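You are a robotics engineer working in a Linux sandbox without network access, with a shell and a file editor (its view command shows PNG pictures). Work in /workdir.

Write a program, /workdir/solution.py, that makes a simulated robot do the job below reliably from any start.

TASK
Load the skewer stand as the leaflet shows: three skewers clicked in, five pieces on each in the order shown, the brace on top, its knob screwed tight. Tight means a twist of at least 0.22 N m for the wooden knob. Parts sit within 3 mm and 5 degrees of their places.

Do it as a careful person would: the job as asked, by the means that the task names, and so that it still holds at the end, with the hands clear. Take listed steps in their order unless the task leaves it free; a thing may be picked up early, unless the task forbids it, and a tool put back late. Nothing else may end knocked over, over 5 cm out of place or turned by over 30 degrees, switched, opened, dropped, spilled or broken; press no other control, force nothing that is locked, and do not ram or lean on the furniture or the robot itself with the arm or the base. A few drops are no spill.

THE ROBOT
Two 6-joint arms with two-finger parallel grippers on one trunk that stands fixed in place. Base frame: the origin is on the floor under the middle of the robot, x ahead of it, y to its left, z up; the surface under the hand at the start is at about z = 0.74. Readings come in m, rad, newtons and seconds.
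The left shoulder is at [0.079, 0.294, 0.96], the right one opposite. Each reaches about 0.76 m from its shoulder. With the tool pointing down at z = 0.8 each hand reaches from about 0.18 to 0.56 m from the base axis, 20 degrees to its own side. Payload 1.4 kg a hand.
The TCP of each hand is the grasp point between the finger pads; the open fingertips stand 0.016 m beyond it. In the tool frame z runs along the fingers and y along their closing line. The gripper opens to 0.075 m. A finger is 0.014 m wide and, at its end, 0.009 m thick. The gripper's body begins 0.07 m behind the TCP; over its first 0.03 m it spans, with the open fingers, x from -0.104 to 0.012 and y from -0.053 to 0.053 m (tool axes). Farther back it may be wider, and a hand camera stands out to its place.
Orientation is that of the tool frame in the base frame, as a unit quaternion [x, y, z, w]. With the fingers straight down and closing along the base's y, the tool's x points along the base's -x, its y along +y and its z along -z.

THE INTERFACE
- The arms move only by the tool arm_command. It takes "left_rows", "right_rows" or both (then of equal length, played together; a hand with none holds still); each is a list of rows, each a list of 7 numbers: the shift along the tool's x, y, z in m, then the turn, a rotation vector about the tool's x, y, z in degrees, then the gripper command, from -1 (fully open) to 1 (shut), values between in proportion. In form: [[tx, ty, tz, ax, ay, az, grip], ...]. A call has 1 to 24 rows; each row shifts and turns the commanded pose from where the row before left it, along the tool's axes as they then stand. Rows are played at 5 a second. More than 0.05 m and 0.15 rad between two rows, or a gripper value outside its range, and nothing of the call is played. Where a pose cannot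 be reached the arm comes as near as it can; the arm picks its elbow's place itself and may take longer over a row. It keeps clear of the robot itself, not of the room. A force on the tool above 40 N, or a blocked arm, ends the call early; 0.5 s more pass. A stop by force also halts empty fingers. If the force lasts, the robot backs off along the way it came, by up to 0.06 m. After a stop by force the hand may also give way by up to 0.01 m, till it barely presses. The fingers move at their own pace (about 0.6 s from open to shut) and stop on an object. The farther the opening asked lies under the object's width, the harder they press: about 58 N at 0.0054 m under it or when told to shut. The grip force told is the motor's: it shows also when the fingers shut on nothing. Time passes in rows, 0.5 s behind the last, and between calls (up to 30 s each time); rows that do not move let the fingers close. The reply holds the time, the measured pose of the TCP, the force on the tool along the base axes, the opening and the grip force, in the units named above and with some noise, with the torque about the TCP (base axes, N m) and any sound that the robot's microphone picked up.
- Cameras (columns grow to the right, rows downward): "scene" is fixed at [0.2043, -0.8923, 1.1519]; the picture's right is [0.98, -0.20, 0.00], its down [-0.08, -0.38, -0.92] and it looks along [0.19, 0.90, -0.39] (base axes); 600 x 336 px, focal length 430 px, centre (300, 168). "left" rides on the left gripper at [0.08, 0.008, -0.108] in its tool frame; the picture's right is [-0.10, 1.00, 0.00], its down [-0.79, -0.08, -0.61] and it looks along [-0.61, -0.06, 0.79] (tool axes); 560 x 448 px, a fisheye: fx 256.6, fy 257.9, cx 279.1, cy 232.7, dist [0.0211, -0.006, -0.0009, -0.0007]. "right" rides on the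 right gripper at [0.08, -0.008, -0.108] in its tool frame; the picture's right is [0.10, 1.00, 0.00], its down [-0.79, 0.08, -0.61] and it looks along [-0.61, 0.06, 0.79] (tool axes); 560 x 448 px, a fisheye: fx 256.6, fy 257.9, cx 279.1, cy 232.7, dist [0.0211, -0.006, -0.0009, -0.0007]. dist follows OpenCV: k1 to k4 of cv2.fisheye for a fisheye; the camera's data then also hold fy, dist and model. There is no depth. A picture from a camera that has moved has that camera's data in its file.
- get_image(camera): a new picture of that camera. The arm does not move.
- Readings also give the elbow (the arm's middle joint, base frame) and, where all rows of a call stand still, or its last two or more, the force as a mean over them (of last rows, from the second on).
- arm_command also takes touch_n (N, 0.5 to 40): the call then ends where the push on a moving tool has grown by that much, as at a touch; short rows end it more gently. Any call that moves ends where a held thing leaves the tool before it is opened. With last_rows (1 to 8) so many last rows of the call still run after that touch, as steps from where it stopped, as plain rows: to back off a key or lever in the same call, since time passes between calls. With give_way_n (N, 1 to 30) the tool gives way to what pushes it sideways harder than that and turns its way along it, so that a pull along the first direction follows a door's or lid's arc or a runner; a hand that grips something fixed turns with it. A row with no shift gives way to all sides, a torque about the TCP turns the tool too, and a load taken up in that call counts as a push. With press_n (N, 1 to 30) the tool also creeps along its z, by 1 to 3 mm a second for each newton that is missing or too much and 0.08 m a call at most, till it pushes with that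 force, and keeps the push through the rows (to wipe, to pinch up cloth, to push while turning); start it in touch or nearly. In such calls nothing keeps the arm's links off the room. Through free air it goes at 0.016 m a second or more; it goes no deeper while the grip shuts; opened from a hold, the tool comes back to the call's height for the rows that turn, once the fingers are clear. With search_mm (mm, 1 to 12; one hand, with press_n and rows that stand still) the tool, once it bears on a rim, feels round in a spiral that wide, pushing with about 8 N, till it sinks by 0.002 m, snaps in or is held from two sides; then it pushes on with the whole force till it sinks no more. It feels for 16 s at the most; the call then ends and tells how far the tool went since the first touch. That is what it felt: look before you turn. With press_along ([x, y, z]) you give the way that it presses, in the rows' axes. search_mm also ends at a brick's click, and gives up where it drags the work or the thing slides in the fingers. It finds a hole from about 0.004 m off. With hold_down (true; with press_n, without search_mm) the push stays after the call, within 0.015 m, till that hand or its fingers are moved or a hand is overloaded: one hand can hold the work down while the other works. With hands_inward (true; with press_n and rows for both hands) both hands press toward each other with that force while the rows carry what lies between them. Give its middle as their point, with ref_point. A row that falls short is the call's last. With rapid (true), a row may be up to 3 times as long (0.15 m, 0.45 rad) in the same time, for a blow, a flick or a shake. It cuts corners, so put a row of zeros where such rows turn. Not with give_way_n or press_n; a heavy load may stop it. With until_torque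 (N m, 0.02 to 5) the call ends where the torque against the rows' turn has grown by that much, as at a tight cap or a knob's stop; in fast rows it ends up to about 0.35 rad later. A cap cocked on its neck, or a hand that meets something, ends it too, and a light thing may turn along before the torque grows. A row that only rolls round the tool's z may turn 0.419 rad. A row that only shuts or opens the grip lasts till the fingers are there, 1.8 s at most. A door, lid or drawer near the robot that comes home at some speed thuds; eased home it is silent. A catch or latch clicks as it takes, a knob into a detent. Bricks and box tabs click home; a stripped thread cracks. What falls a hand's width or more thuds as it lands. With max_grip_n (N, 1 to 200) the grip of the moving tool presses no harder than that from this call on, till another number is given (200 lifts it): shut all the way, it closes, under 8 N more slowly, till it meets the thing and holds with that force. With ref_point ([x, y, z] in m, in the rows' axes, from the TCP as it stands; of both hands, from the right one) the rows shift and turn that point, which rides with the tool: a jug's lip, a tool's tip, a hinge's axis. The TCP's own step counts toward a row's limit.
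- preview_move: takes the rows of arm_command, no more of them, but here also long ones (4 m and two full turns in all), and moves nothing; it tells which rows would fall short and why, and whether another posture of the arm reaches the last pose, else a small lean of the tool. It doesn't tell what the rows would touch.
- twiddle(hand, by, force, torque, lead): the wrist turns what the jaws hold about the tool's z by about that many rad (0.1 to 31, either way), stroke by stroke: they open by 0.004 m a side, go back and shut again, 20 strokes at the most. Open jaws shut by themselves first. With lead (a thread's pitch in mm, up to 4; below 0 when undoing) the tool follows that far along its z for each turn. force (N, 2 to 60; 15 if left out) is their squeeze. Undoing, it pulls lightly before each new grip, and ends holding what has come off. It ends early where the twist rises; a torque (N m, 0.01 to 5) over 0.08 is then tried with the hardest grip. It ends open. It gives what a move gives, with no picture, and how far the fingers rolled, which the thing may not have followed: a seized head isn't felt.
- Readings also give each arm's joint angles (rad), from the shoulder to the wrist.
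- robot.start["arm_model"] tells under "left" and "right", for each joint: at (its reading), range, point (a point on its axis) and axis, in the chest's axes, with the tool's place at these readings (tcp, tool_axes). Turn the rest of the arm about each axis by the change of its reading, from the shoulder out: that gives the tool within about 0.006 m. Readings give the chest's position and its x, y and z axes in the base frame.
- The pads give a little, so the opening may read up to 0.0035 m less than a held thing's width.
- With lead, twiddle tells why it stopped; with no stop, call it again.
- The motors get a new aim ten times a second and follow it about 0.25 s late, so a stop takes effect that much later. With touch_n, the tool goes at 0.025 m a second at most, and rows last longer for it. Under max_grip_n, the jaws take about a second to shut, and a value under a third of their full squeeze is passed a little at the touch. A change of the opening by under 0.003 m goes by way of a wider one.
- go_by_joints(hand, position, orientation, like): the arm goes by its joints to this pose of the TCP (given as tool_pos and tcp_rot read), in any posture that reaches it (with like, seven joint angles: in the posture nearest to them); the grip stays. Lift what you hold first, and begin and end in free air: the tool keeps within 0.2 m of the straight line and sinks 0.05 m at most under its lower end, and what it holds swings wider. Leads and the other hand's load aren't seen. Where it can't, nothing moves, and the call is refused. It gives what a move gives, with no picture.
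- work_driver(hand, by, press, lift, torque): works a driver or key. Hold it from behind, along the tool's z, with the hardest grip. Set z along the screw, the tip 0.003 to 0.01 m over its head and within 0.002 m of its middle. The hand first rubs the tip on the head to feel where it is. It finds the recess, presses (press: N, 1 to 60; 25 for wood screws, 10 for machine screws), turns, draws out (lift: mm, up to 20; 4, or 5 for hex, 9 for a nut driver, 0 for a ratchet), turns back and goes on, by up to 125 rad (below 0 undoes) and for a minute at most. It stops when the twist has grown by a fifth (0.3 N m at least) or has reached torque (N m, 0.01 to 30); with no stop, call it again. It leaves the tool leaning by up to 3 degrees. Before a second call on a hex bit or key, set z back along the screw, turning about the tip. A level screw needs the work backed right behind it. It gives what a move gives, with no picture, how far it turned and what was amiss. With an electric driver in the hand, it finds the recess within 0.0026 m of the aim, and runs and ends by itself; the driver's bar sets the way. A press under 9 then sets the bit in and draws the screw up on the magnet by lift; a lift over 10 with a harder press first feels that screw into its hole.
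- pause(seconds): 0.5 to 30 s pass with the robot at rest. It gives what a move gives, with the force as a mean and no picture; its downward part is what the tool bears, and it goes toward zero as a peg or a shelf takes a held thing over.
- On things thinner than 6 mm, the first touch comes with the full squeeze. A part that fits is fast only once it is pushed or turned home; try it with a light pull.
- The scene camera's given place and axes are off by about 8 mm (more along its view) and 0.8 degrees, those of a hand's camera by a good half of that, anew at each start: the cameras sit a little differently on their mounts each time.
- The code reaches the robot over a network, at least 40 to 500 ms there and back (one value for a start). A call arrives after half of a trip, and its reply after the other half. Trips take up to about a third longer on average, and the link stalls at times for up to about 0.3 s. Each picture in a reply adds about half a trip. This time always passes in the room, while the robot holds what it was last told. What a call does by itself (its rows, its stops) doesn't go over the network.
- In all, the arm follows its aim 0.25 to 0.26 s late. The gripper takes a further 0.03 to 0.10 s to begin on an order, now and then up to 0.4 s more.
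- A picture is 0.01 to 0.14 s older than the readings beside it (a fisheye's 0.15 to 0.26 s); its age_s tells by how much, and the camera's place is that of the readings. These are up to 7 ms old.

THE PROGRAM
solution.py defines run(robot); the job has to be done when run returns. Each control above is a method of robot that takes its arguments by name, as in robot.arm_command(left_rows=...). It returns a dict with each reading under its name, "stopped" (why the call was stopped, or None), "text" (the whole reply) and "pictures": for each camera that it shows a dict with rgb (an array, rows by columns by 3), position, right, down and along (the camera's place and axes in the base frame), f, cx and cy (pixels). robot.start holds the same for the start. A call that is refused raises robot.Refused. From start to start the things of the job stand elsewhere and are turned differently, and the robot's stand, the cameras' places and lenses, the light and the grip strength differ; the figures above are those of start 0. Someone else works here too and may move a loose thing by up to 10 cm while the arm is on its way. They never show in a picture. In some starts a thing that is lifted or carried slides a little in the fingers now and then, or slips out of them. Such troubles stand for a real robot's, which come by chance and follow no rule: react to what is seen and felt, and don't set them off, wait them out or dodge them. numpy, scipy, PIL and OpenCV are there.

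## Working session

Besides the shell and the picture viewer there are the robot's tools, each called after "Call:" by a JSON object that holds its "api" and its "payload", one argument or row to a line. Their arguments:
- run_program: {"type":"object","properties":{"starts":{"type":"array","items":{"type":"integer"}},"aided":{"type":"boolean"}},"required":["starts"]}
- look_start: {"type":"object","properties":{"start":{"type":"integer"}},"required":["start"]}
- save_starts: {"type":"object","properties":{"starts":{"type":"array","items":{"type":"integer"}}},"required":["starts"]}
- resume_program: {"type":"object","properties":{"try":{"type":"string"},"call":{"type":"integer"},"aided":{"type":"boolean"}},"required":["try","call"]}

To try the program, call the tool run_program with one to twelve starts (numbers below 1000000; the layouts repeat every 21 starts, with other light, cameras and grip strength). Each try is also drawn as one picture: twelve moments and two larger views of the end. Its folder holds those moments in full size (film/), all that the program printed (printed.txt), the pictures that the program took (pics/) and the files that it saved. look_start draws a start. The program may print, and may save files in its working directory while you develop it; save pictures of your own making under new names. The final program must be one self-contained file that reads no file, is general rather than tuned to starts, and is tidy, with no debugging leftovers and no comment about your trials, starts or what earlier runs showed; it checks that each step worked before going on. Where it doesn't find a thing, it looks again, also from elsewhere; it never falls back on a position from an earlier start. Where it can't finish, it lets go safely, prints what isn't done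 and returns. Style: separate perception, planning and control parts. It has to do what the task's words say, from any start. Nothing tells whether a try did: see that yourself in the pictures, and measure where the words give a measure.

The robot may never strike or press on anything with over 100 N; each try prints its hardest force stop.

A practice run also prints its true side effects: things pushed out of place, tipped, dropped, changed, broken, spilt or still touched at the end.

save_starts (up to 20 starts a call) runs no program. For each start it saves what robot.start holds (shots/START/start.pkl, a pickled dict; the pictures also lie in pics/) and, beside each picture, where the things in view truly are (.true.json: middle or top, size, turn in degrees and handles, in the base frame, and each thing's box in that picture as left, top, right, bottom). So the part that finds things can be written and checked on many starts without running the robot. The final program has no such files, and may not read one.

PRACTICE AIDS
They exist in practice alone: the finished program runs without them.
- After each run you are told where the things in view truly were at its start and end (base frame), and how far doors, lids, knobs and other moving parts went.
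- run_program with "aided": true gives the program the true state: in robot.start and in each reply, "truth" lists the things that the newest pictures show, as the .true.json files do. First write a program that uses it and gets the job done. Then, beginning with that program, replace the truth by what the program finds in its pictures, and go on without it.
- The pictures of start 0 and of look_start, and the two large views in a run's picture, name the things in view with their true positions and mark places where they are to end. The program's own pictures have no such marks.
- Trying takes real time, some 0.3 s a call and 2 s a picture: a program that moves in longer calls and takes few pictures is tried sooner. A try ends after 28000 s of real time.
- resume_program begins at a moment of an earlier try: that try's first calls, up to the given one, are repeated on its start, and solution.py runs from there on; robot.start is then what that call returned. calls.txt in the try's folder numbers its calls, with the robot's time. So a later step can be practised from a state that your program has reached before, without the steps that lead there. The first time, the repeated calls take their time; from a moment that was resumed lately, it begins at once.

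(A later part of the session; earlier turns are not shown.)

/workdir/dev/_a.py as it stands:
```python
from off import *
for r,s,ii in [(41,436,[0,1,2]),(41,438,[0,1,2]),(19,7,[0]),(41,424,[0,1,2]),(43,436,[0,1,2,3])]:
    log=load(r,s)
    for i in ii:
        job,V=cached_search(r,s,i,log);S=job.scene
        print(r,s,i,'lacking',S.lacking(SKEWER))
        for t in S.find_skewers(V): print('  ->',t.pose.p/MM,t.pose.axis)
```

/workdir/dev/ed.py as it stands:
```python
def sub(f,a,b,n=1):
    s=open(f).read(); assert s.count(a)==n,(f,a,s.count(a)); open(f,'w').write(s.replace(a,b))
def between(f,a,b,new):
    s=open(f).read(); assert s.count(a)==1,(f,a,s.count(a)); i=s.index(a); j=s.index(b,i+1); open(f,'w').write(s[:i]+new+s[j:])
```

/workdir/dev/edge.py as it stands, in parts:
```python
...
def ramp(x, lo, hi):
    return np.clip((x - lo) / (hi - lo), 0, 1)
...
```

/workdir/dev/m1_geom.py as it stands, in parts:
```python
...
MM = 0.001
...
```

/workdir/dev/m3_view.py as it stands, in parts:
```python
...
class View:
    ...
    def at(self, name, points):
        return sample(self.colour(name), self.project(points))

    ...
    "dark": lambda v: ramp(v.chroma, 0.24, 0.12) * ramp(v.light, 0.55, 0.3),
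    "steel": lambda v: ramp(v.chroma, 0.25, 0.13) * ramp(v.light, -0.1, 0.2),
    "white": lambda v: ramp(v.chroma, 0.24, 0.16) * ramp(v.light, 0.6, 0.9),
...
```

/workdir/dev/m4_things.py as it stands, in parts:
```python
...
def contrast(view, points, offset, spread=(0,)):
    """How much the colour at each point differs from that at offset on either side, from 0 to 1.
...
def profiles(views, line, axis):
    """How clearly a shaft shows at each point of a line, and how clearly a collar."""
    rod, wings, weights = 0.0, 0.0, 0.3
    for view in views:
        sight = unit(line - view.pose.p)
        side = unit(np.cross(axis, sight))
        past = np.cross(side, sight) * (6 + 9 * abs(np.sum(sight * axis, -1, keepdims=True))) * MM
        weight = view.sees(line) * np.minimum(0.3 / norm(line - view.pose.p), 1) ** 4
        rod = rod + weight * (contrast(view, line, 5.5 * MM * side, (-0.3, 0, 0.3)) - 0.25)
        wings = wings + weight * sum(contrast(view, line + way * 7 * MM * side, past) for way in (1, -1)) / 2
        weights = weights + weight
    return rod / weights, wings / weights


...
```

View /workdir/v/a.png

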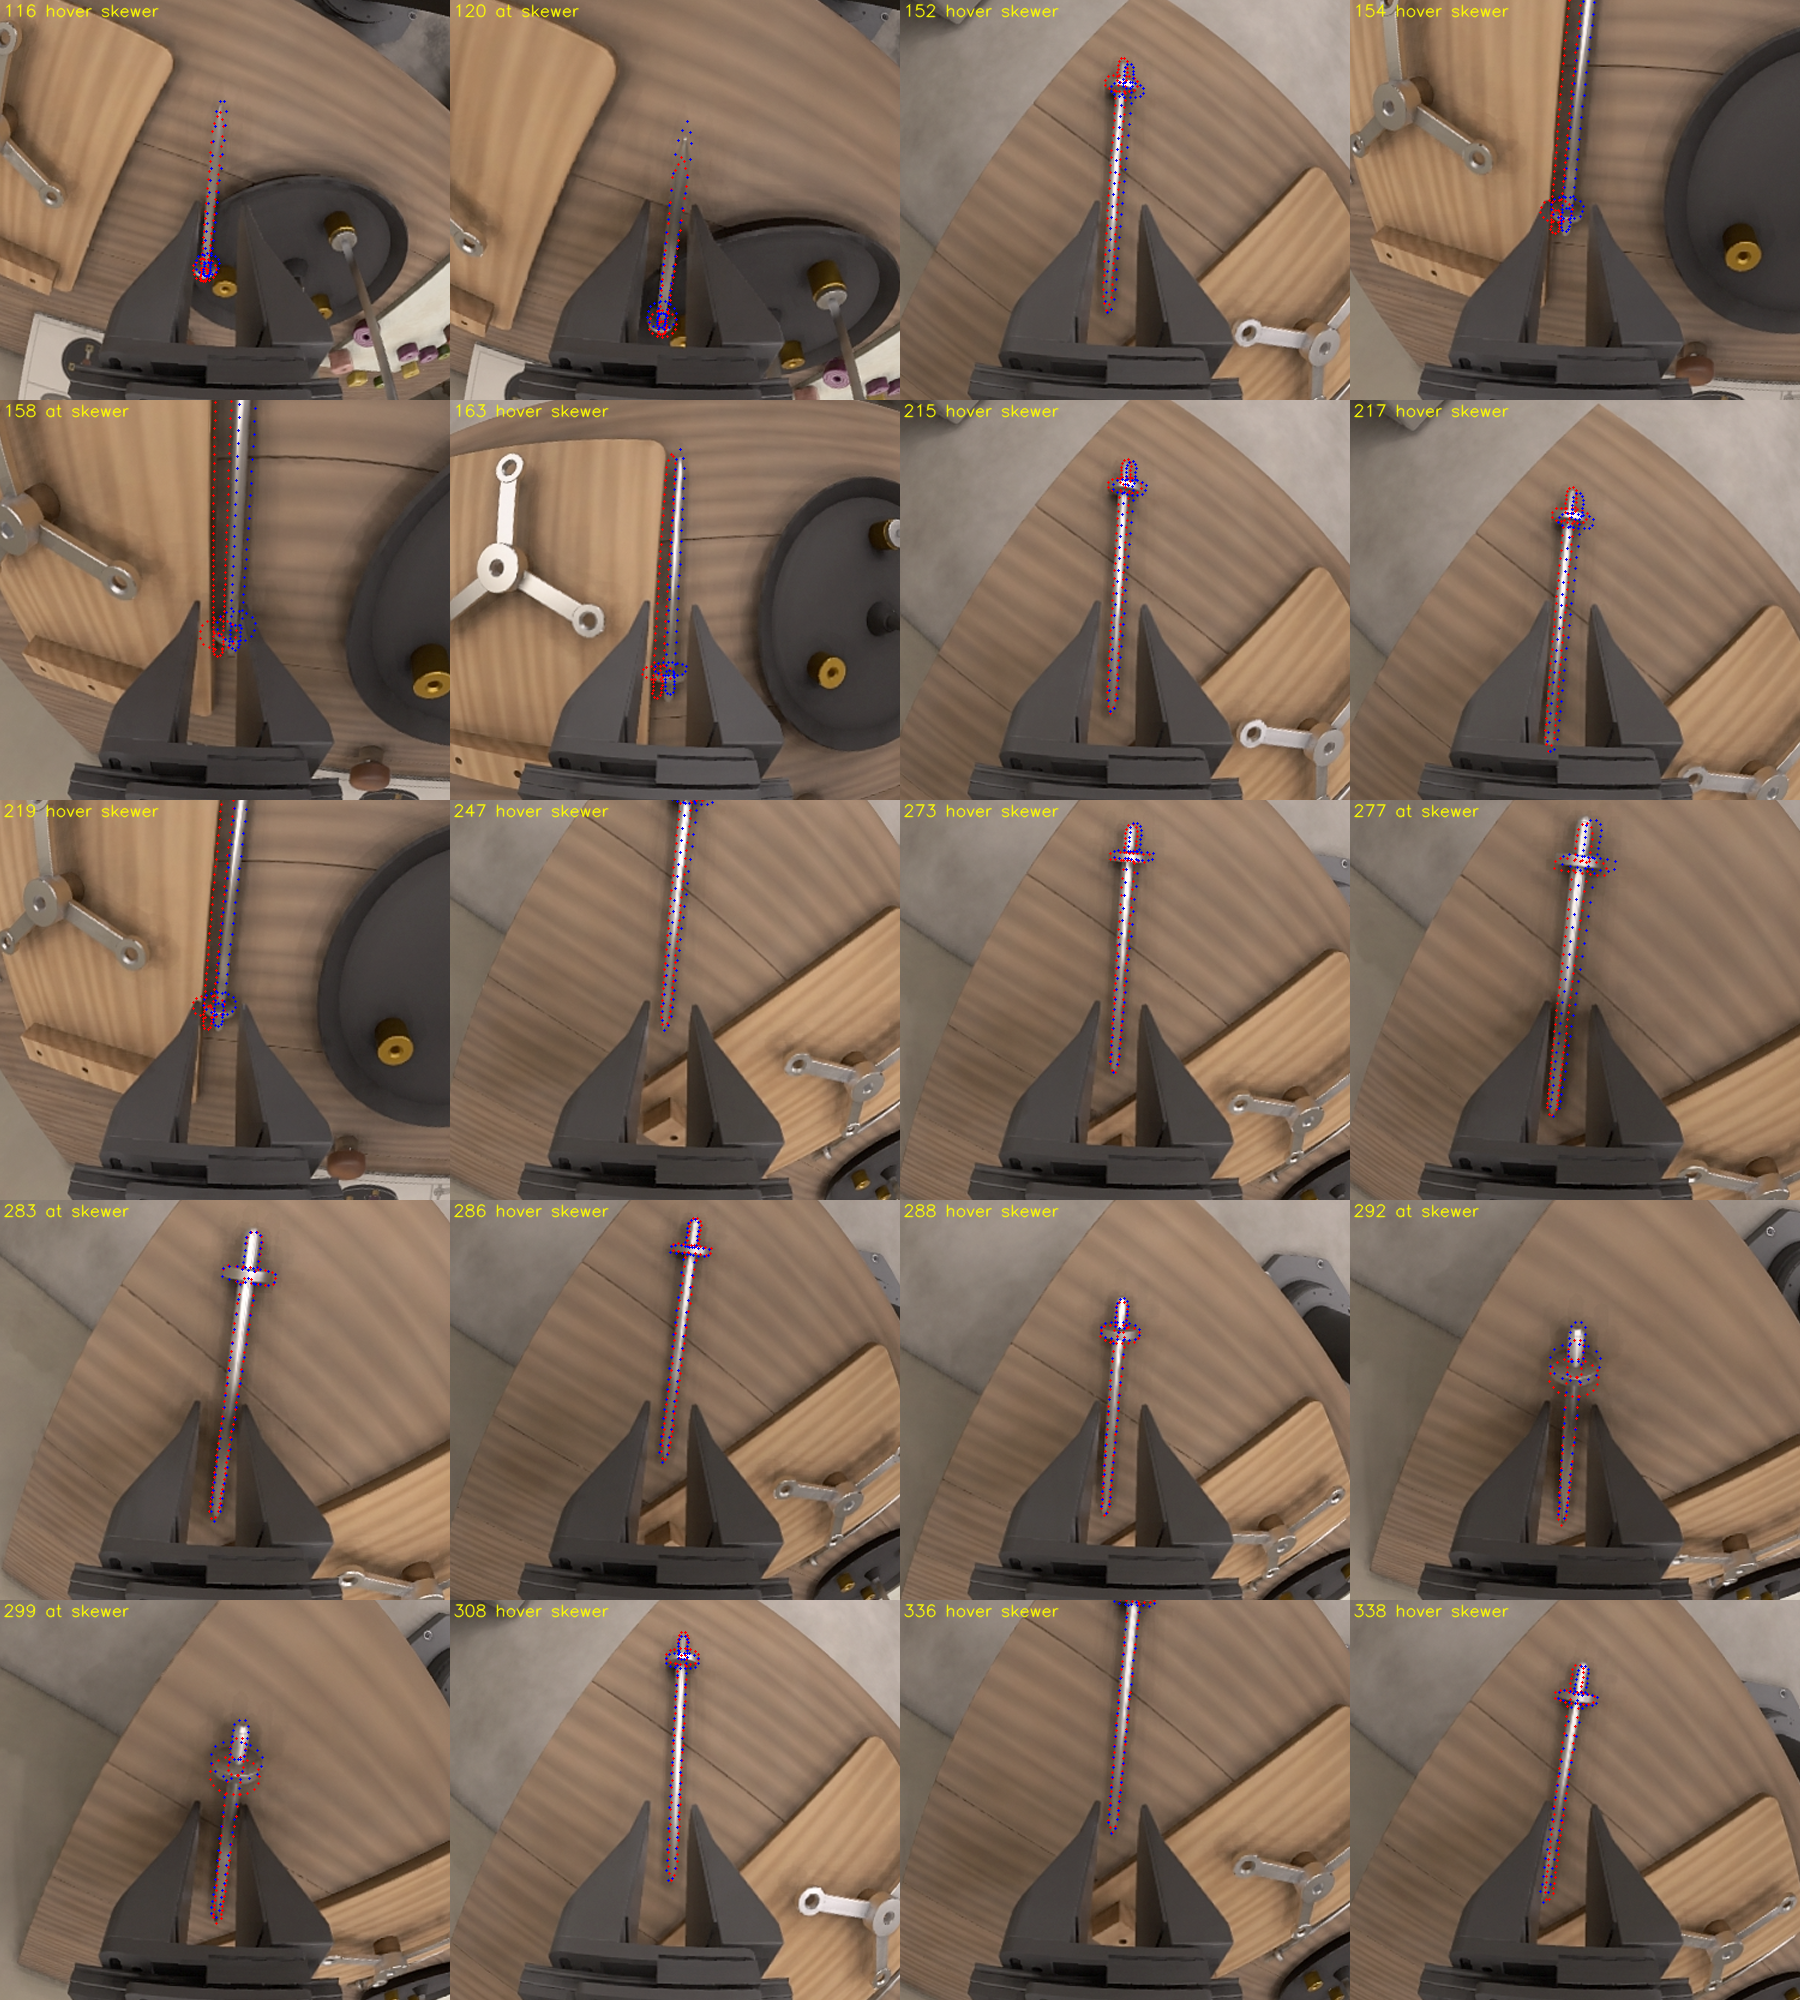

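```bash
cd /workdir/dev; cat > _e.py <<'EOF'
from ed import *
f='m4_things.py'
sub(f,"""        rod = rod + weight * (contrast(view, line, 5.5 * MM * side, (-0.3, 0, 0.3)) - 0.25)
""","""        rod = rod + weight * (contrast(view, line, 5.5 * MM * side, (-0.3, 0, 0.3)) * view.at("grey", line) - 0.25)
""")
sub('m3_view.py','''    "steel": lambda''','''    "grey": lambda v: ramp(v.chroma, 0.3, 0.16),
    "steel": lambda''')
EOF
python3 _e.py; python3 t93.py 43 436 "[116,120,152,154,158,163,215,217,219,247,273,277,283,286,288,292,299,308,336,338]" "[([424.8,-196.2,755.4],[-.947,-.303,.105]),([428.8,-282.9,750.1],[-.989,.14,-.05]),([302.5,-594.1,750.1],[.836,.547,-.05])]" | grep -v ways | grep clar; python3 t93.py 42 436 "[127,131,452,457]"; python3 _a.py | grep -v ways | awk '/fallen/{ if ($(NF-2)*$NF>0.8) print; next} {print}'
```

```text
    [ 9.153  0.755 -0.945] clarity 3.46 decoy -0.36
    [13.865  5.609 -1.575] clarity 3.16 decoy -0.16
    [-1.112 -5.582  0.2  ] clarity 3.41 decoy -0.13
    [ 6.922 -0.98   0.35 ] clarity 3.56 decoy -0.53
    [10.597 -3.52   0.55 ] clarity 3.20 decoy -0.24
    [ 6.922 -0.98   0.35 ] clarity 3.42 decoy -0.53
    [ 0.822 -3.066  0.05 ] clarity 3.41 decoy -0.15
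    [-0.285 -5.022  0.15 ] clarity 3.30 decoy -0.01
    [ 6.922 -0.98   0.35 ] clarity 3.51 decoy -0.73
    [-0.005 -3.626  0.1  ] clarity 3.29 decoy -0.41
    [ 1.929 -1.109 -0.05 ] clarity 3.36 decoy -0.24
    [ 3.307 -1.403 -0.1  ] clarity 3.23 decoy -0.13
    [ 0.002  0.001 -0.   ] clarity 3.23 decoy -0.06
    [-1.383  0.29   0.05 ] clarity 3.25 decoy -0.25
    [ 1.671  1.094 -0.1  ] clarity 3.38 decoy -0.07
    [-4.987 -3.319  0.3  ] clarity 3.03 decoy 0.13
    [-4.956 -3.355  0.299] clarity 2.89 decoy 0.08
    [-2.493 -1.659  0.15 ] clarity 3.46 decoy -0.22
    [-1.671 -1.094  0.1  ] clarity 3.34 decoy -0.41
    [ 1.135 -1.645 -0.002] clarity 2.67 decoy -0.03
127 hover skewer [ 424.554 -196.259  757.52 ] [-0.944 -0.304  0.131]
      ways ['3.31 -9']
      ways ['0.80 -11']
    [ 8.846  1.721 -0.948] clarity 3.31 decoy 0.80
131 at skewer [ 432.737 -201.     760.093] [-0.947 -0.299  0.114]
      ways ['3.66 5']
      ways ['0.06 -15']
    [-8.12   8.502  0.574] clarity 3.66 decoy 0.06
452 hover skewer [386.461 153.152 760.254] [-0.499 -0.865 -0.052]
      ways ['2.67 4']
      ways ['0.75 -2']
    [-0.293 -4.445 -0.22 ] clarity 2.67 decoy 0.75
457 at skewer [387.081 151.101 758.692] [-0.513 -0.858 -0.042]
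      ways ['1.54 -5']
      ways ['1.45 15']
    [7.712 1.206 0.275] clarity 1.54 decoy 1.45
41 436 0 lacking 2
    fallen [ 396.93  -139.97   758.385] [-0.206  0.978  0.044] clarity 4.17 agree 0.89
  -> [ 485.094 -455.933  774.499] [-0.  0.  1.]
  -> [ 396.931 -139.975  755.3  ] [-0.206  0.977  0.05 ]
41 436 1 lacking 1
    fallen [ 396.402 -140.646  758.154] [-0.207  0.977  0.048] clarity 4.20 agree 0.88
  -> [ 396.403 -140.647  755.3  ] [-0.207  0.977  0.05 ]
41 436 2 lacking 1
    fallen [ 396.021 -139.015  758.613] [-0.206  0.977  0.045] clarity 3.80 agree 0.86
  -> [ 396.021 -139.019  755.3  ] [-0.206  0.977  0.05 ]
41 438 0 lacking 3
    fallen [ 386.742 -163.901  760.545] [0.149 0.981 0.12 ] clarity 3.63 agree 0.82
    fallen [ 375.534 -145.731  796.101] [ 0.273  0.943 -0.191] clarity 2.28 agree 0.41
  -> [ 567.576 -361.05   774.499] [0. 0. 1.]
  -> [ 552.405 -307.922  774.499] [0. 0. 1.]
  -> [ 386.742 -163.901  760.545] [0.149 0.981 0.12 ]
41 438 1 lacking 1
    fallen [ 386.573 -161.088  761.805] [0.154 0.982 0.109] clarity 3.73 agree 0.77
  -> [ 386.573 -161.088  761.805] [0.154 0.982 0.109]
41 438 2 lacking 1
    fallen [ 386.272 -161.891  760.226] [0.148 0.98  0.133] clarity 3.23 agree 0.81
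  -> [ 386.272 -161.891  760.226] [0.148 0.98  0.133]
19 7 0 lacking 3
    fallen [ 490.973 -110.148  757.798] [0.971 0.204 0.121] clarity 3.38 agree 0.78
    fallen [ 398.753 -273.518  762.701] [ 0.253 -0.964 -0.077] clarity 3.57 agree 0.70
    fallen [ 435.643 -330.634  761.236] [-0.631  0.768 -0.108] clarity 3.53 agree 0.66
  -> [ 490.994 -110.144  755.572] [0.973 0.205 0.11 ]
  -> [ 398.753 -273.518  762.701] [ 0.253 -0.964 -0.077]
  -> [ 435.651 -330.645  760.017] [-0.63   0.768 -0.115]
41 424 0 lacking 0
41 424 1 lacking 0
41 424 2 lacking 0
43 436 0 lacking 2
    fallen [ 424.831 -196.225  757.437] [-0.944 -0.303  0.13 ] clarity 3.99 agree 0.86
  -> [ 484.95  -456.073  774.499] [-0.  0.  1.]
  -> [ 424.782 -196.24   755.42 ] [-0.947 -0.303  0.105]
43 436 1 lacking 1
    fallen [ 428.768 -282.924  751.582] [-0.989  0.14  -0.041] clarity 3.68 agree 0.73
    fallen [ 302.432 -594.103  752.958] [ 0.835  0.546 -0.075] clarity 2.96 agree 0.71
    fallen [ 302.366 -584.577  764.944] [0.626 0.707 0.329] clarity 2.59 agree 0.45
  -> [ 428.776 -282.925  750.1  ] [-0.989  0.14  -0.05 ]
  -> [ 302.455 -594.088  750.099] [ 0.836  0.547 -0.05 ]
43 436 2 lacking 1
    fallen [ 427.961 -285.161  755.453] [-0.99   0.14  -0.023] clarity 2.51 agree 0.56
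    fallen [ 425.62  -284.645  756.026] [-0.978  0.036  0.205] clarity 2.52 agree 0.49
    fallen [ 292.237 -583.419  779.749] [ 0.854  0.387 -0.348] clarity 2.36 agree 0.45
  -> [ 427.961 -285.161  755.453] [-0.99   0.14  -0.023]
43 436 3 lacking 1
    fallen [ 429.828 -282.748  751.928] [-0.989  0.139 -0.045] clarity 3.39 agree 0.67
    fallen [ 296.58  -581.696  775.199] [0.27  0.666 0.695] clarity 2.60 agree 0.40
    fallen [ 304.071 -593.617  752.269] [ 0.83   0.553 -0.065] clarity 3.03 agree 0.73
  -> [ 429.832 -282.749  750.1  ] [-0.989  0.139 -0.05 ]
  -> [ 304.083 -593.609  750.099] [ 0.831  0.554 -0.05 ]
```

```bash
cd /workdir/dev; cat m6_arm.py; grep -n "" m5_plan.py | sed -n '130,260p' | cut -d: -f2-
```

```text
# ======================================================================================
# Control
# ======================================================================================

class Arm:
    """Drives one arm along joint paths, making up for the friction in its joints.

    The joints' commanded angles can't be read: aim is an estimate of them, and doubt its variance.
    """

    DEAD_BAND = np.array([5, 11, 11, 7, 7, 6]) * 1e-3
    WIDEST = 0.075

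    def __init__(self, robot, side, readings):
        self.robot, self.side, self.readings = robot, side, readings
        self.kin = Kinematics(readings["arm_model"][side], np.array(readings["chest position"], float))
        self.aim, self.doubt = self.q, np.full(6, 0.005 ** 2)
        self.opening = self.WIDEST
        self.heard = ""

    def read(self, name):
        return np.array(self.readings[f"{self.side}_{name}"], float)

    @property
    def q(self):
        return self.read("joint angles")[self.kin.joints]

    @property
    def gap(self):
        return float(self.read("finger_gap"))

    def send(self, steps, **options):
        """Plays steps (shift and turn in the tool's axes) with the present opening; returns why it was stopped, or None."""
        grip, rows = float(np.clip(1 - 2 * self.opening / self.WIDEST, -1, 1)), []
        for shift, spin in np.reshape(steps, (-1, 2, 3)):
            count = 1 + int(max(norm(shift) / 0.049, norm(spin) / 0.148))
            rows += [[*map(float, np.r_[turn(-spin * i / count) @ shift, spin / DEG] / count), grip] for i in range(count)]
        for first in range(0, len(rows), 24):
            reply = self.robot.arm_command(**{self.side + "_rows": rows[first:first + 24]}, **options)
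            self.readings.update(reply)
            self.heard += " ".join(line for line in reply["text"].splitlines() if line.startswith("heard"))
            for line in reply["text"].splitlines():  #DEV
                if not line.startswith(('left_', 'right_', 'chest', 'left j', 'right j', 'clock', 'stops so far', 'taken')): print('    >', self.robot.n, line[:110])  #DEV
            if reply["stopped"] or "out of reach" in reply["text"]:
                return reply["stopped"] or "out of reach"
        return None

    def jaws(self, opening, **options):
        self.opening = opening
        self.send(np.zeros(6), **options)

    def relax(self):
        """Stops pushing."""
        self.follow(self.q[None], touching=True)

    def paced(self, path, stride):
        """The path cut into rows of at most stride, with a gentle start and end."""
        dense = np.vstack([np.linspace(a, b, 20, endpoint=False) for a, b in zip(path, path[1:])] + [path[-1]])
        tool = self.kin.forward(dense)
        swing = norm(turn_vector(np.swapaxes(tool.R[:-1], 1, 2) @ tool.R[1:]))
        bend = abs(np.diff(dense[:, 2])) / np.interp(self.kin.stretch(dense[1:]), [0, 0.25, 1], [0.16, 0.07, 0.025])
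        cost = np.r_[0, np.cumsum(np.max([norm(np.diff(tool.p, axis=0)) / stride, swing / 0.12, bend], 0) + 1e-9)]
        count = int(np.ceil(cost[-1] + 1.2)) if cost[-1] > 0.3 else 1
        pace = np.ones(count)
        pace[0], pace[-1] = 0.5, 0.3
        at = np.cumsum(pace) / pace.sum() * cost[-1]
        return np.stack([np.interp(at, cost, joint) for joint in dense.T], 1)

    def follow(self, goals, touching=False, **options):
        """Takes the joint readings through goals, one a row; returns why it was stopped, or None.

        A joint moves only once its aim leads it by the dead band, so the aims run ahead of the goals.
        A stretched arm strays, so it is checked after fewer rows. A stop leaves the aim at the tool.
        """
        rows = 6 if self.kin.stretch(goals).max() > 0.25 else 22
        for part in np.array_split(goals, -(-len(goals) // rows)):
            at, aims, run = self.q, [self.aim], np.zeros(6)
            lead, short = self.aim - at, abs(part[-1] - at) < 0.02
            for goal in part:
                step = (goal - at) * (abs(goal - at) > 1e-3)
                at, run = at + step, step + run * (np.sign(step) * run >= 0)
                lead = np.sign(run) * np.maximum(0.9 * self.DEAD_BAND, np.sign(run) * lead * short)
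                aims.append(at + lead)
            aimed = self.kin.forward(np.array(aims + aims[-1:]))
            steps = aimed[:-1].inverse() @ aimed[1:]
            stopped = self.send(np.hstack([steps.p, turn_vector(steps.R)]), **options)
            if stopped:
                self.aim, self.doubt = self.q, np.full(6, 0.01 ** 2)
                return stopped
            self.aim = aims[-1]
            if not touching:
                self.correct_aim(lead, abs(run) > 0.03)
        return None

    def correct_aim(self, lead, moved):
        """In free air, a joint that has moved trails its aim by the dead band, and none by much more."""
        surprise = (self.q + lead - self.aim) * moved
        self.doubt = np.maximum(self.doubt + 0.001 ** 2, surprise ** 2 - 0.007 ** 2)
        gain = self.doubt / (self.doubt + 0.004 ** 2) * moved
        limit = 1.3 * self.DEAD_BAND + 0.006
        self.aim, self.doubt = np.clip(self.aim + gain * surprise, self.q - limit, self.q + limit), self.doubt * (1 - gain)


class Hand(Arm):
    """An arm with its camera and its load (a thing with its pose in the tool frame), moved in terms of true poses."""

    def __init__(self, robot, side, readings):
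        super().__init__(robot, side, readings)
        tool = Pose(self.read("tool_pos"), Rotation.from_quat(self.read("tcp_rot")).as_matrix())
        self.mount = tool.inverse() @ camera_pose(readings["pictures"][side])
        self.load, self.retries = None, 0

    @property
    def tool(self):
        return self.kin.true_pose(self.q)

    @property
    def foot(self):
        """Where the lowest point on the load's axis is."""
        return self.foot_at(self.q)

    def foot_at(self, q):
        return (self.kin.true_pose(q) @ self.load.pose).point(self.load.kind.foot)

    def grips(self, kind):
        return max(kind.width - 5 * MM, 0.4 * kind.width) < self.gap < kind.opening - 8 * MM

    def look(self):
        picture = self.robot.get_image(camera=self.side)["pictures"][self.side]
        return View(picture, self.kin, self.q, self.mount, self.gap)

    def past_the_load(self, view):
        """The view without what the jaws hold."""
        parts = self.load.kind.parts if self.load else []
        return view.without([(view.tool @ self.load.pose).points(1.05 * part.body) for part in parts])

    def spheres(self):
        if self.load is None:
            return hand_spheres(max(self.gap, self.opening))
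        return np.vstack([hand_spheres(self.gap), carried_spheres(self.load.kind, self.load.pose)])

    def through(self, postures, stride=0.04):
        legs = zip([self.q, *postures], postures)
        return self.follow(np.vstack([self.paced(np.array(leg), stride) for leg in legs]))

    def line(self, goal, stride=0.015, **options):
        """Moves the tool straight toward goal, as far as it reaches; returns why it was stopped, or None."""
        fractions = np.linspace(0, 1, 2 + int(norm(goal.p - self.tool.p) / 0.01))[1:]
        path, room = self.kin.readings_for(self.tool.toward(goal, fractions))
        path = path[np.minimum.accumulate(room) > 0.01]
        return self.follow(self.paced(np.vstack([self.q, path]), stride), **options) if len(path) else "out of reach"

    def spin(self, tool, centre, angle, sink=0.0, stride=0.02, **options):
        """Takes the tool from the pose tool round the vertical through centre, sinking by sink on the way."""
        share = np.linspace(0, 1, 3 + int(abs(angle) / 0.15))
        poses = Pose(centre - np.outer(share * sink, UP), about(2, share * angle)) @ tool.shifted(-centre)
        path, room = self.kin.readings_for(poses)
        path = path[np.minimum.accumulate(room) > 0.01]
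        return self.follow(self.paced(path, stride), **options) if len(path) > 1 else "out of reach"

    def nudge(self, point, axes, shift, twist=0.0):
        """Shifts a point of the tool by a little along two axes and twists it, with the wrist alone, which is the most exact."""
        probes = self.kin.true_pose(self.q + np.vstack([np.zeros(6), np.eye(6)[3:] * 1e-4]))
        moved = np.c_[probes.point(point) @ axes[:, :2], turn_vector(probes.R @ probes.R[0].T) @ axes[:, 2]]
        weights = np.array([1, 1, 0.064 if twist else 0.002])
        step = np.linalg.lstsq((moved[1:] - moved[0]).T * 1e4 * weights[:, None], np.r_[shift, twist] * weights, rcond=None)[0]
        self.follow(np.array([self.q + np.r_[0, 0, 0, step / max(1, abs(step).max() / 0.1)]]))

    def short_of(self, grasp):
        """How far the jaws have yet to go to grasp, in its axes."""
        return (grasp.point(ANCHOR) - self.tool.point(ANCHOR)) @ grasp.R

    def centre(self, grasp):
        """Sets the jaws on the line along which they come in to grasp."""
        for tolerance in (1.5 * MM, 2 * MM, 2.5 * MM):
            if norm(self.short_of(grasp)[:2]) > tolerance:
                self.nudge(ANCHOR, grasp.R, self.short_of(grasp)[:2])

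    def close_in(self, grasp):
        """Takes the jaws to grasp, without turning them, or till they touch something."""
        self.line(self.tool.shifted(grasp.R @ self.short_of(grasp)), touch_n=12)

    def dipped(self, height):
        """The posture with the load's foot at height. Where the shoulder alone takes it nearly straight there,
        the other joints are left as they are, since every joint that moves adds to the error."""
        drop, way = self.foot[2] - height, self.foot_at(self.q + np.eye(6)[1] * 0.02) - self.foot
        if norm(way[:2]) < 0.35 * abs(way[2]):
            return self.q - np.eye(6)[1] * 0.02 * drop / way[2]
        return self.kin.readings_for(self.tool.shifted(-drop * UP))[0]

    def dip(self, height, **options):
        return self.follow(np.linspace(self.q, self.dipped(height), 4)[1:], **options)

    def aim_at(self, mouth, tolerance, yaw=None):
        """Sets the load, a little above mouth, so that a dip takes its foot there, turned to yaw if that matters."""
        for _ in range(6):
            if not 2.5 * MM < self.foot[2] - mouth[2] < 16 * MM:
                self.dip(mouth[2] + 7 * MM)
            miss = (mouth - self.foot_at(self.dipped(mouth[2])))[:2]
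            twist = 0.0 if yaw is None else wrap(yaw - bearing((self.tool @ self.load.pose).R[:, 0]), self.load.kind.symmetry)
            print('      aim', miss / MM, 'twist %.1f height %.1f' % (twist / DEG, (self.foot[2] - mouth[2]) / MM))  #DEV
            if norm(miss) < tolerance and abs(twist) < 0.7 * DEG:
                break
            self.nudge(self.load.pose.point(self.load.kind.foot), np.eye(3), miss, twist)

    def lower(self, mouth, depth, force):
        """Lowers the load's foot to depth below mouth, or till it meets the force; returns how deep it got."""
        self.line(self.tool.shifted(mouth - depth * UP - self.foot), touching=True, touch_n=force)
        print('    lowered %.1f of %.1f' % ((mouth[2] - self.foot[2]) / MM, depth / MM), 'off', (self.foot - mouth)[:2] / MM, 'F', self.read('contact_force'), 'gap %.1f' % (self.gap / MM))  #DEV
        return mouth[2] - self.foot[2]

    def wind_up(self, centre, torque):
        """Twists what the jaws hold clockwise by small steps; returns the torque that it bears, up to about torque."""
        resting = self.read("moment")[2]
        for _ in range(12):
            self.spin(self.tool, centre, -0.017, touching=True)
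            print('      twist %.2f' % (self.read("moment")[2] - resting), self.read("moment"), 'az %.1f' % (bearing(self.tool.R[:, 1]) / DEG))  #DEV
            if min(self.read("moment")[2], self.read("moment")[2] - resting) > torque:
                break
        return min(self.read("moment")[2], self.read("moment")[2] - resting)
                lengths[a, b] = lengths[b, a] = np.inf
                break
            checked.add((a, b))
        else:
            return nodes[way[1:]]
    return None


def strain(kin, obstacles, stops, spheres, least=LEAST):
    """What it costs to pass through tool poses (the last array dimension); infinite where it can't be done."""
    q, room = kin.readings_for(stops)
    room = room.min(-1)
    cost = np.full(room.shape, np.inf)
    within = (room > 0.04 + 10 * least) & (stops.axis[..., 0, 2] < -0.2)
    if within.any():
        floor, rest = (gap.min(-1) for gap in obstacles.arm_gaps(kin, q[within], spheres))
        cost[within] = np.where(np.minimum(floor, rest) > least, 0, np.inf) + (
            ramp(room[within], 0.4, 0.05) ** 2 + 1.5 * kin.stretch(q[within]).max(-1) ** 2
            + 0.3 * ramp(floor, 0.008, 0) + 3 * ramp(rest, 0.012, 0) ** 2
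            + 0.05 * np.sum((q[within][:, 0, 4:] - Kinematics.SQUARE[4:]) ** 2, -1))
    return cost


def holds(kind, makeshift=False):
    """Tool poses in a thing's own frame that grip it, and a cost for each.

    Makeshift holds, crosswise or with the very fingertips, only serve to move a thing to a better place on the table.
    """
    sectors = np.arange(0, 120, 15) * DEG if kind is BRACE else [0.0]
    tilts = np.r_[TILTS, CROSSWISE.get(kind, ()) if makeshift else ()] * DEG
    shorts = [0, 7 * MM] if makeshift and kind in PIECES else [0.0]
    tilt, tip, azimuth, short = (a.ravel() for a in np.meshgrid(tilts, kind.tips, sectors, shorts))
    R = leaning(azimuth, tilt)
    height = tip + 6 * MM * np.cos(tilt) + 7 * MM * abs(np.sin(tilt))
    hold = backed_off(Pose(height[:, None] * UP - R @ ANCHOR, R), short[:, None])
    cost = (tilt / (50 * DEG)) ** 2 + 2 * ramp(abs(tilt), 50 * DEG, 64 * DEG)
    cost = np.where(np.isin(tilt, np.array(TILTS) * DEG), cost, 0.5 + abs(np.cos(tilt)))
    cost += 20 * abs(tip - kind.tips[0]) + 2 * (short > 0)
    if kind is SKEWER:
        tip_clear = hold.inverse().point(SKEWER_LENGTH * UP)[:, 2] > -64 * MM
        usable = tip_clear & (abs(tilt - END_ON) > 30 * DEG)
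        return backed_off(hold, -3 * MM * (abs(tilt) > 45 * DEG)[:, None])[usable], cost[usable]
    if kind is KNOB:
        from_below = Pose(-3 * MM * UP, about(0, np.pi)) @ hold
        return Pose(np.vstack([hold.p, from_below.p]), np.vstack([hold.R, from_below.R])), np.tile(cost, 2)
    if kind in PIECES:
        covered = kind.height / 2 - tip - short * np.cos(tilt)
        return hold[covered > 5 * MM], (cost + 2 * ramp(covered, 11.5 * MM, 6.5 * MM))[covered > 5 * MM]
    return hold, cost


def squared(kind, held, gap):
    """A thing's pose in the tool frame once the jaws have centred it and, as far as their gap tells, laid it square."""
    gripped = held.inverse().point(ANCHOR) * UP
    R = turn_onto(held.axis, held.axis * [1, 0, 1]) @ held.R
    if kind in PIECES and kind.symmetry:
        turns = np.arange(-45, 46, 3) * DEG
        spans = np.ptp((R @ about(2, turns))[:, 1] @ kind.body.T, axis=1)
        R = R @ about(2, turns[(abs(spans - MM - gap) + 0.003 * abs(turns)).argmin()])
    return Pose(held.point(gripped) * [1, 0, 1] - R @ gripped, R)


def backed_off(tool, distance):
    return tool.shifted(-distance * tool.axis)


def grasping(kin, obstacles, kind, grasps, least=LEAST):
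    """What it costs to come in along the fingers, to grip and to lift; more for a grasp that has failed again and again.

    A lying skewer is so thin that both fingertips have to go right down to what it lies on.
    """
    rises = np.outer([6 * MM * (kind is SKEWER), 0, 0, LIFT], UP)
    uneven = 8 * abs(grasps.R[..., 2, 1]) * (kind is SKEWER)
    stops = backed_off(grasps[..., None], np.array([0, 0.4, 1, 0])[:, None] * HOVER)
    tries = sum((norm(grasps.p - tried.p) < 0.02) & (np.sum(grasps.R * tried.R, (-1, -2)) > 2.85) for tried in obstacles.tried)
    return 1.5 * np.maximum(tries - 1, 0) + uneven + strain(kin, obstacles, stops.shifted(rises), hand_spheres(kind.opening), least)


def picking(kin, obstacles, thing, hold):
    """For each hold, the best tool pose that takes the thing so, and its cost."""
    grasps = (thing.pose @ thing.kind.sides)[None] @ hold[:, None]
    costs = grasping(kin, obstacles, thing.kind, grasps) + thing.kind.skews
    return grasps[np.arange(len(costs)), costs.argmin(1)], costs.min(1)


# Where a thing is to go. ways holds its poses, by alternative and by stop on the way down, and costs what
# it costs to let go there. On the stand, seat is its last pose in the stand's frame and mouth the height
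# at which its foot meets its mate; on the table both are None.
Goal = collections.namedtuple("Goal", "ways costs seat mouth")


def placing(kin, obstacles, kind, hold, goal, least=LEAST):
    """For each hold, the thing's first and last pose on its best way to the goal, and the cost."""
    stops = goal.ways[None] @ hold[:, None, None]
    costs = strain(kin, obstacles, stops[..., None], hand_spheres(kind.opening), least)
    costs = np.maximum.accumulate(costs, -1) + goal.costs
    way, stop = np.unravel_index(costs.reshape(len(costs), -1).argmin(1), costs.shape[1:])
    return goal.ways[way, 0], goal.ways[way, stop], costs.min((1, 2))


def stand_goal(scene, kind, at, mouth, rises, turns=0.0):
    """The goal with its seat at a point of the stand; the thing may be let go at the given rises above it."""
    entry = mouth - at[2] - kind.foot[2]
    stops = Pose(np.outer([entry + OVERHEAD * (2 if kind is SKEWER else 1), entry - LEAD_IN, *rises], UP), about(2, np.asarray(turns)))
    ways = (scene.stand @ Pose(at) @ spins(kind.symmetry * (kind is BRACE)))[:, None] @ stops[None]
    return Goal(ways, np.r_[np.inf, np.inf, 15 * np.array(rises)], Pose(at), mouth)


def open_goals(scene, kind):
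    """The places on the stand at which a thing of the kind is still wanted."""
    goals, tip = [], COLLAR_TOP + SKEWER_LENGTH
    for at in scene.seats(kind):
        if kind in PIECES:
            threaded = tip - at[2] - kind.height / 2 - 8 * MM
            goals.append(stand_goal(scene, kind, at, tip, np.linspace(threaded, max(threaded - 0.06, 4 * MM), 5)))
        elif kind is KNOB:
            goal = stand_goal(scene, kind, at, STUD_TOP, [7.5 * MM] * 3, np.array([0, 0, -30, -60, -90]) * DEG)
            goals.append(goal._replace(costs=np.r_[[np.inf] * 4, 0]))
        else:
            goals.append(stand_goal(scene, kind, at, STUD_TOP if kind is BRACE else SOCKET_TOP, [0]))
    return goals


def lowest(kind, R):
    """The height of a thing's lowest point over its origin, in the attitudes R."""
    return (R[..., 2, :] @ np.vstack([kind.body, kind.foot]).T).min(-1)


def free_places(scene, obstacles, reach):
    """Places on the table or on a board with level room for reach all round, the roomiest first."""
    spots, places = [], []
```

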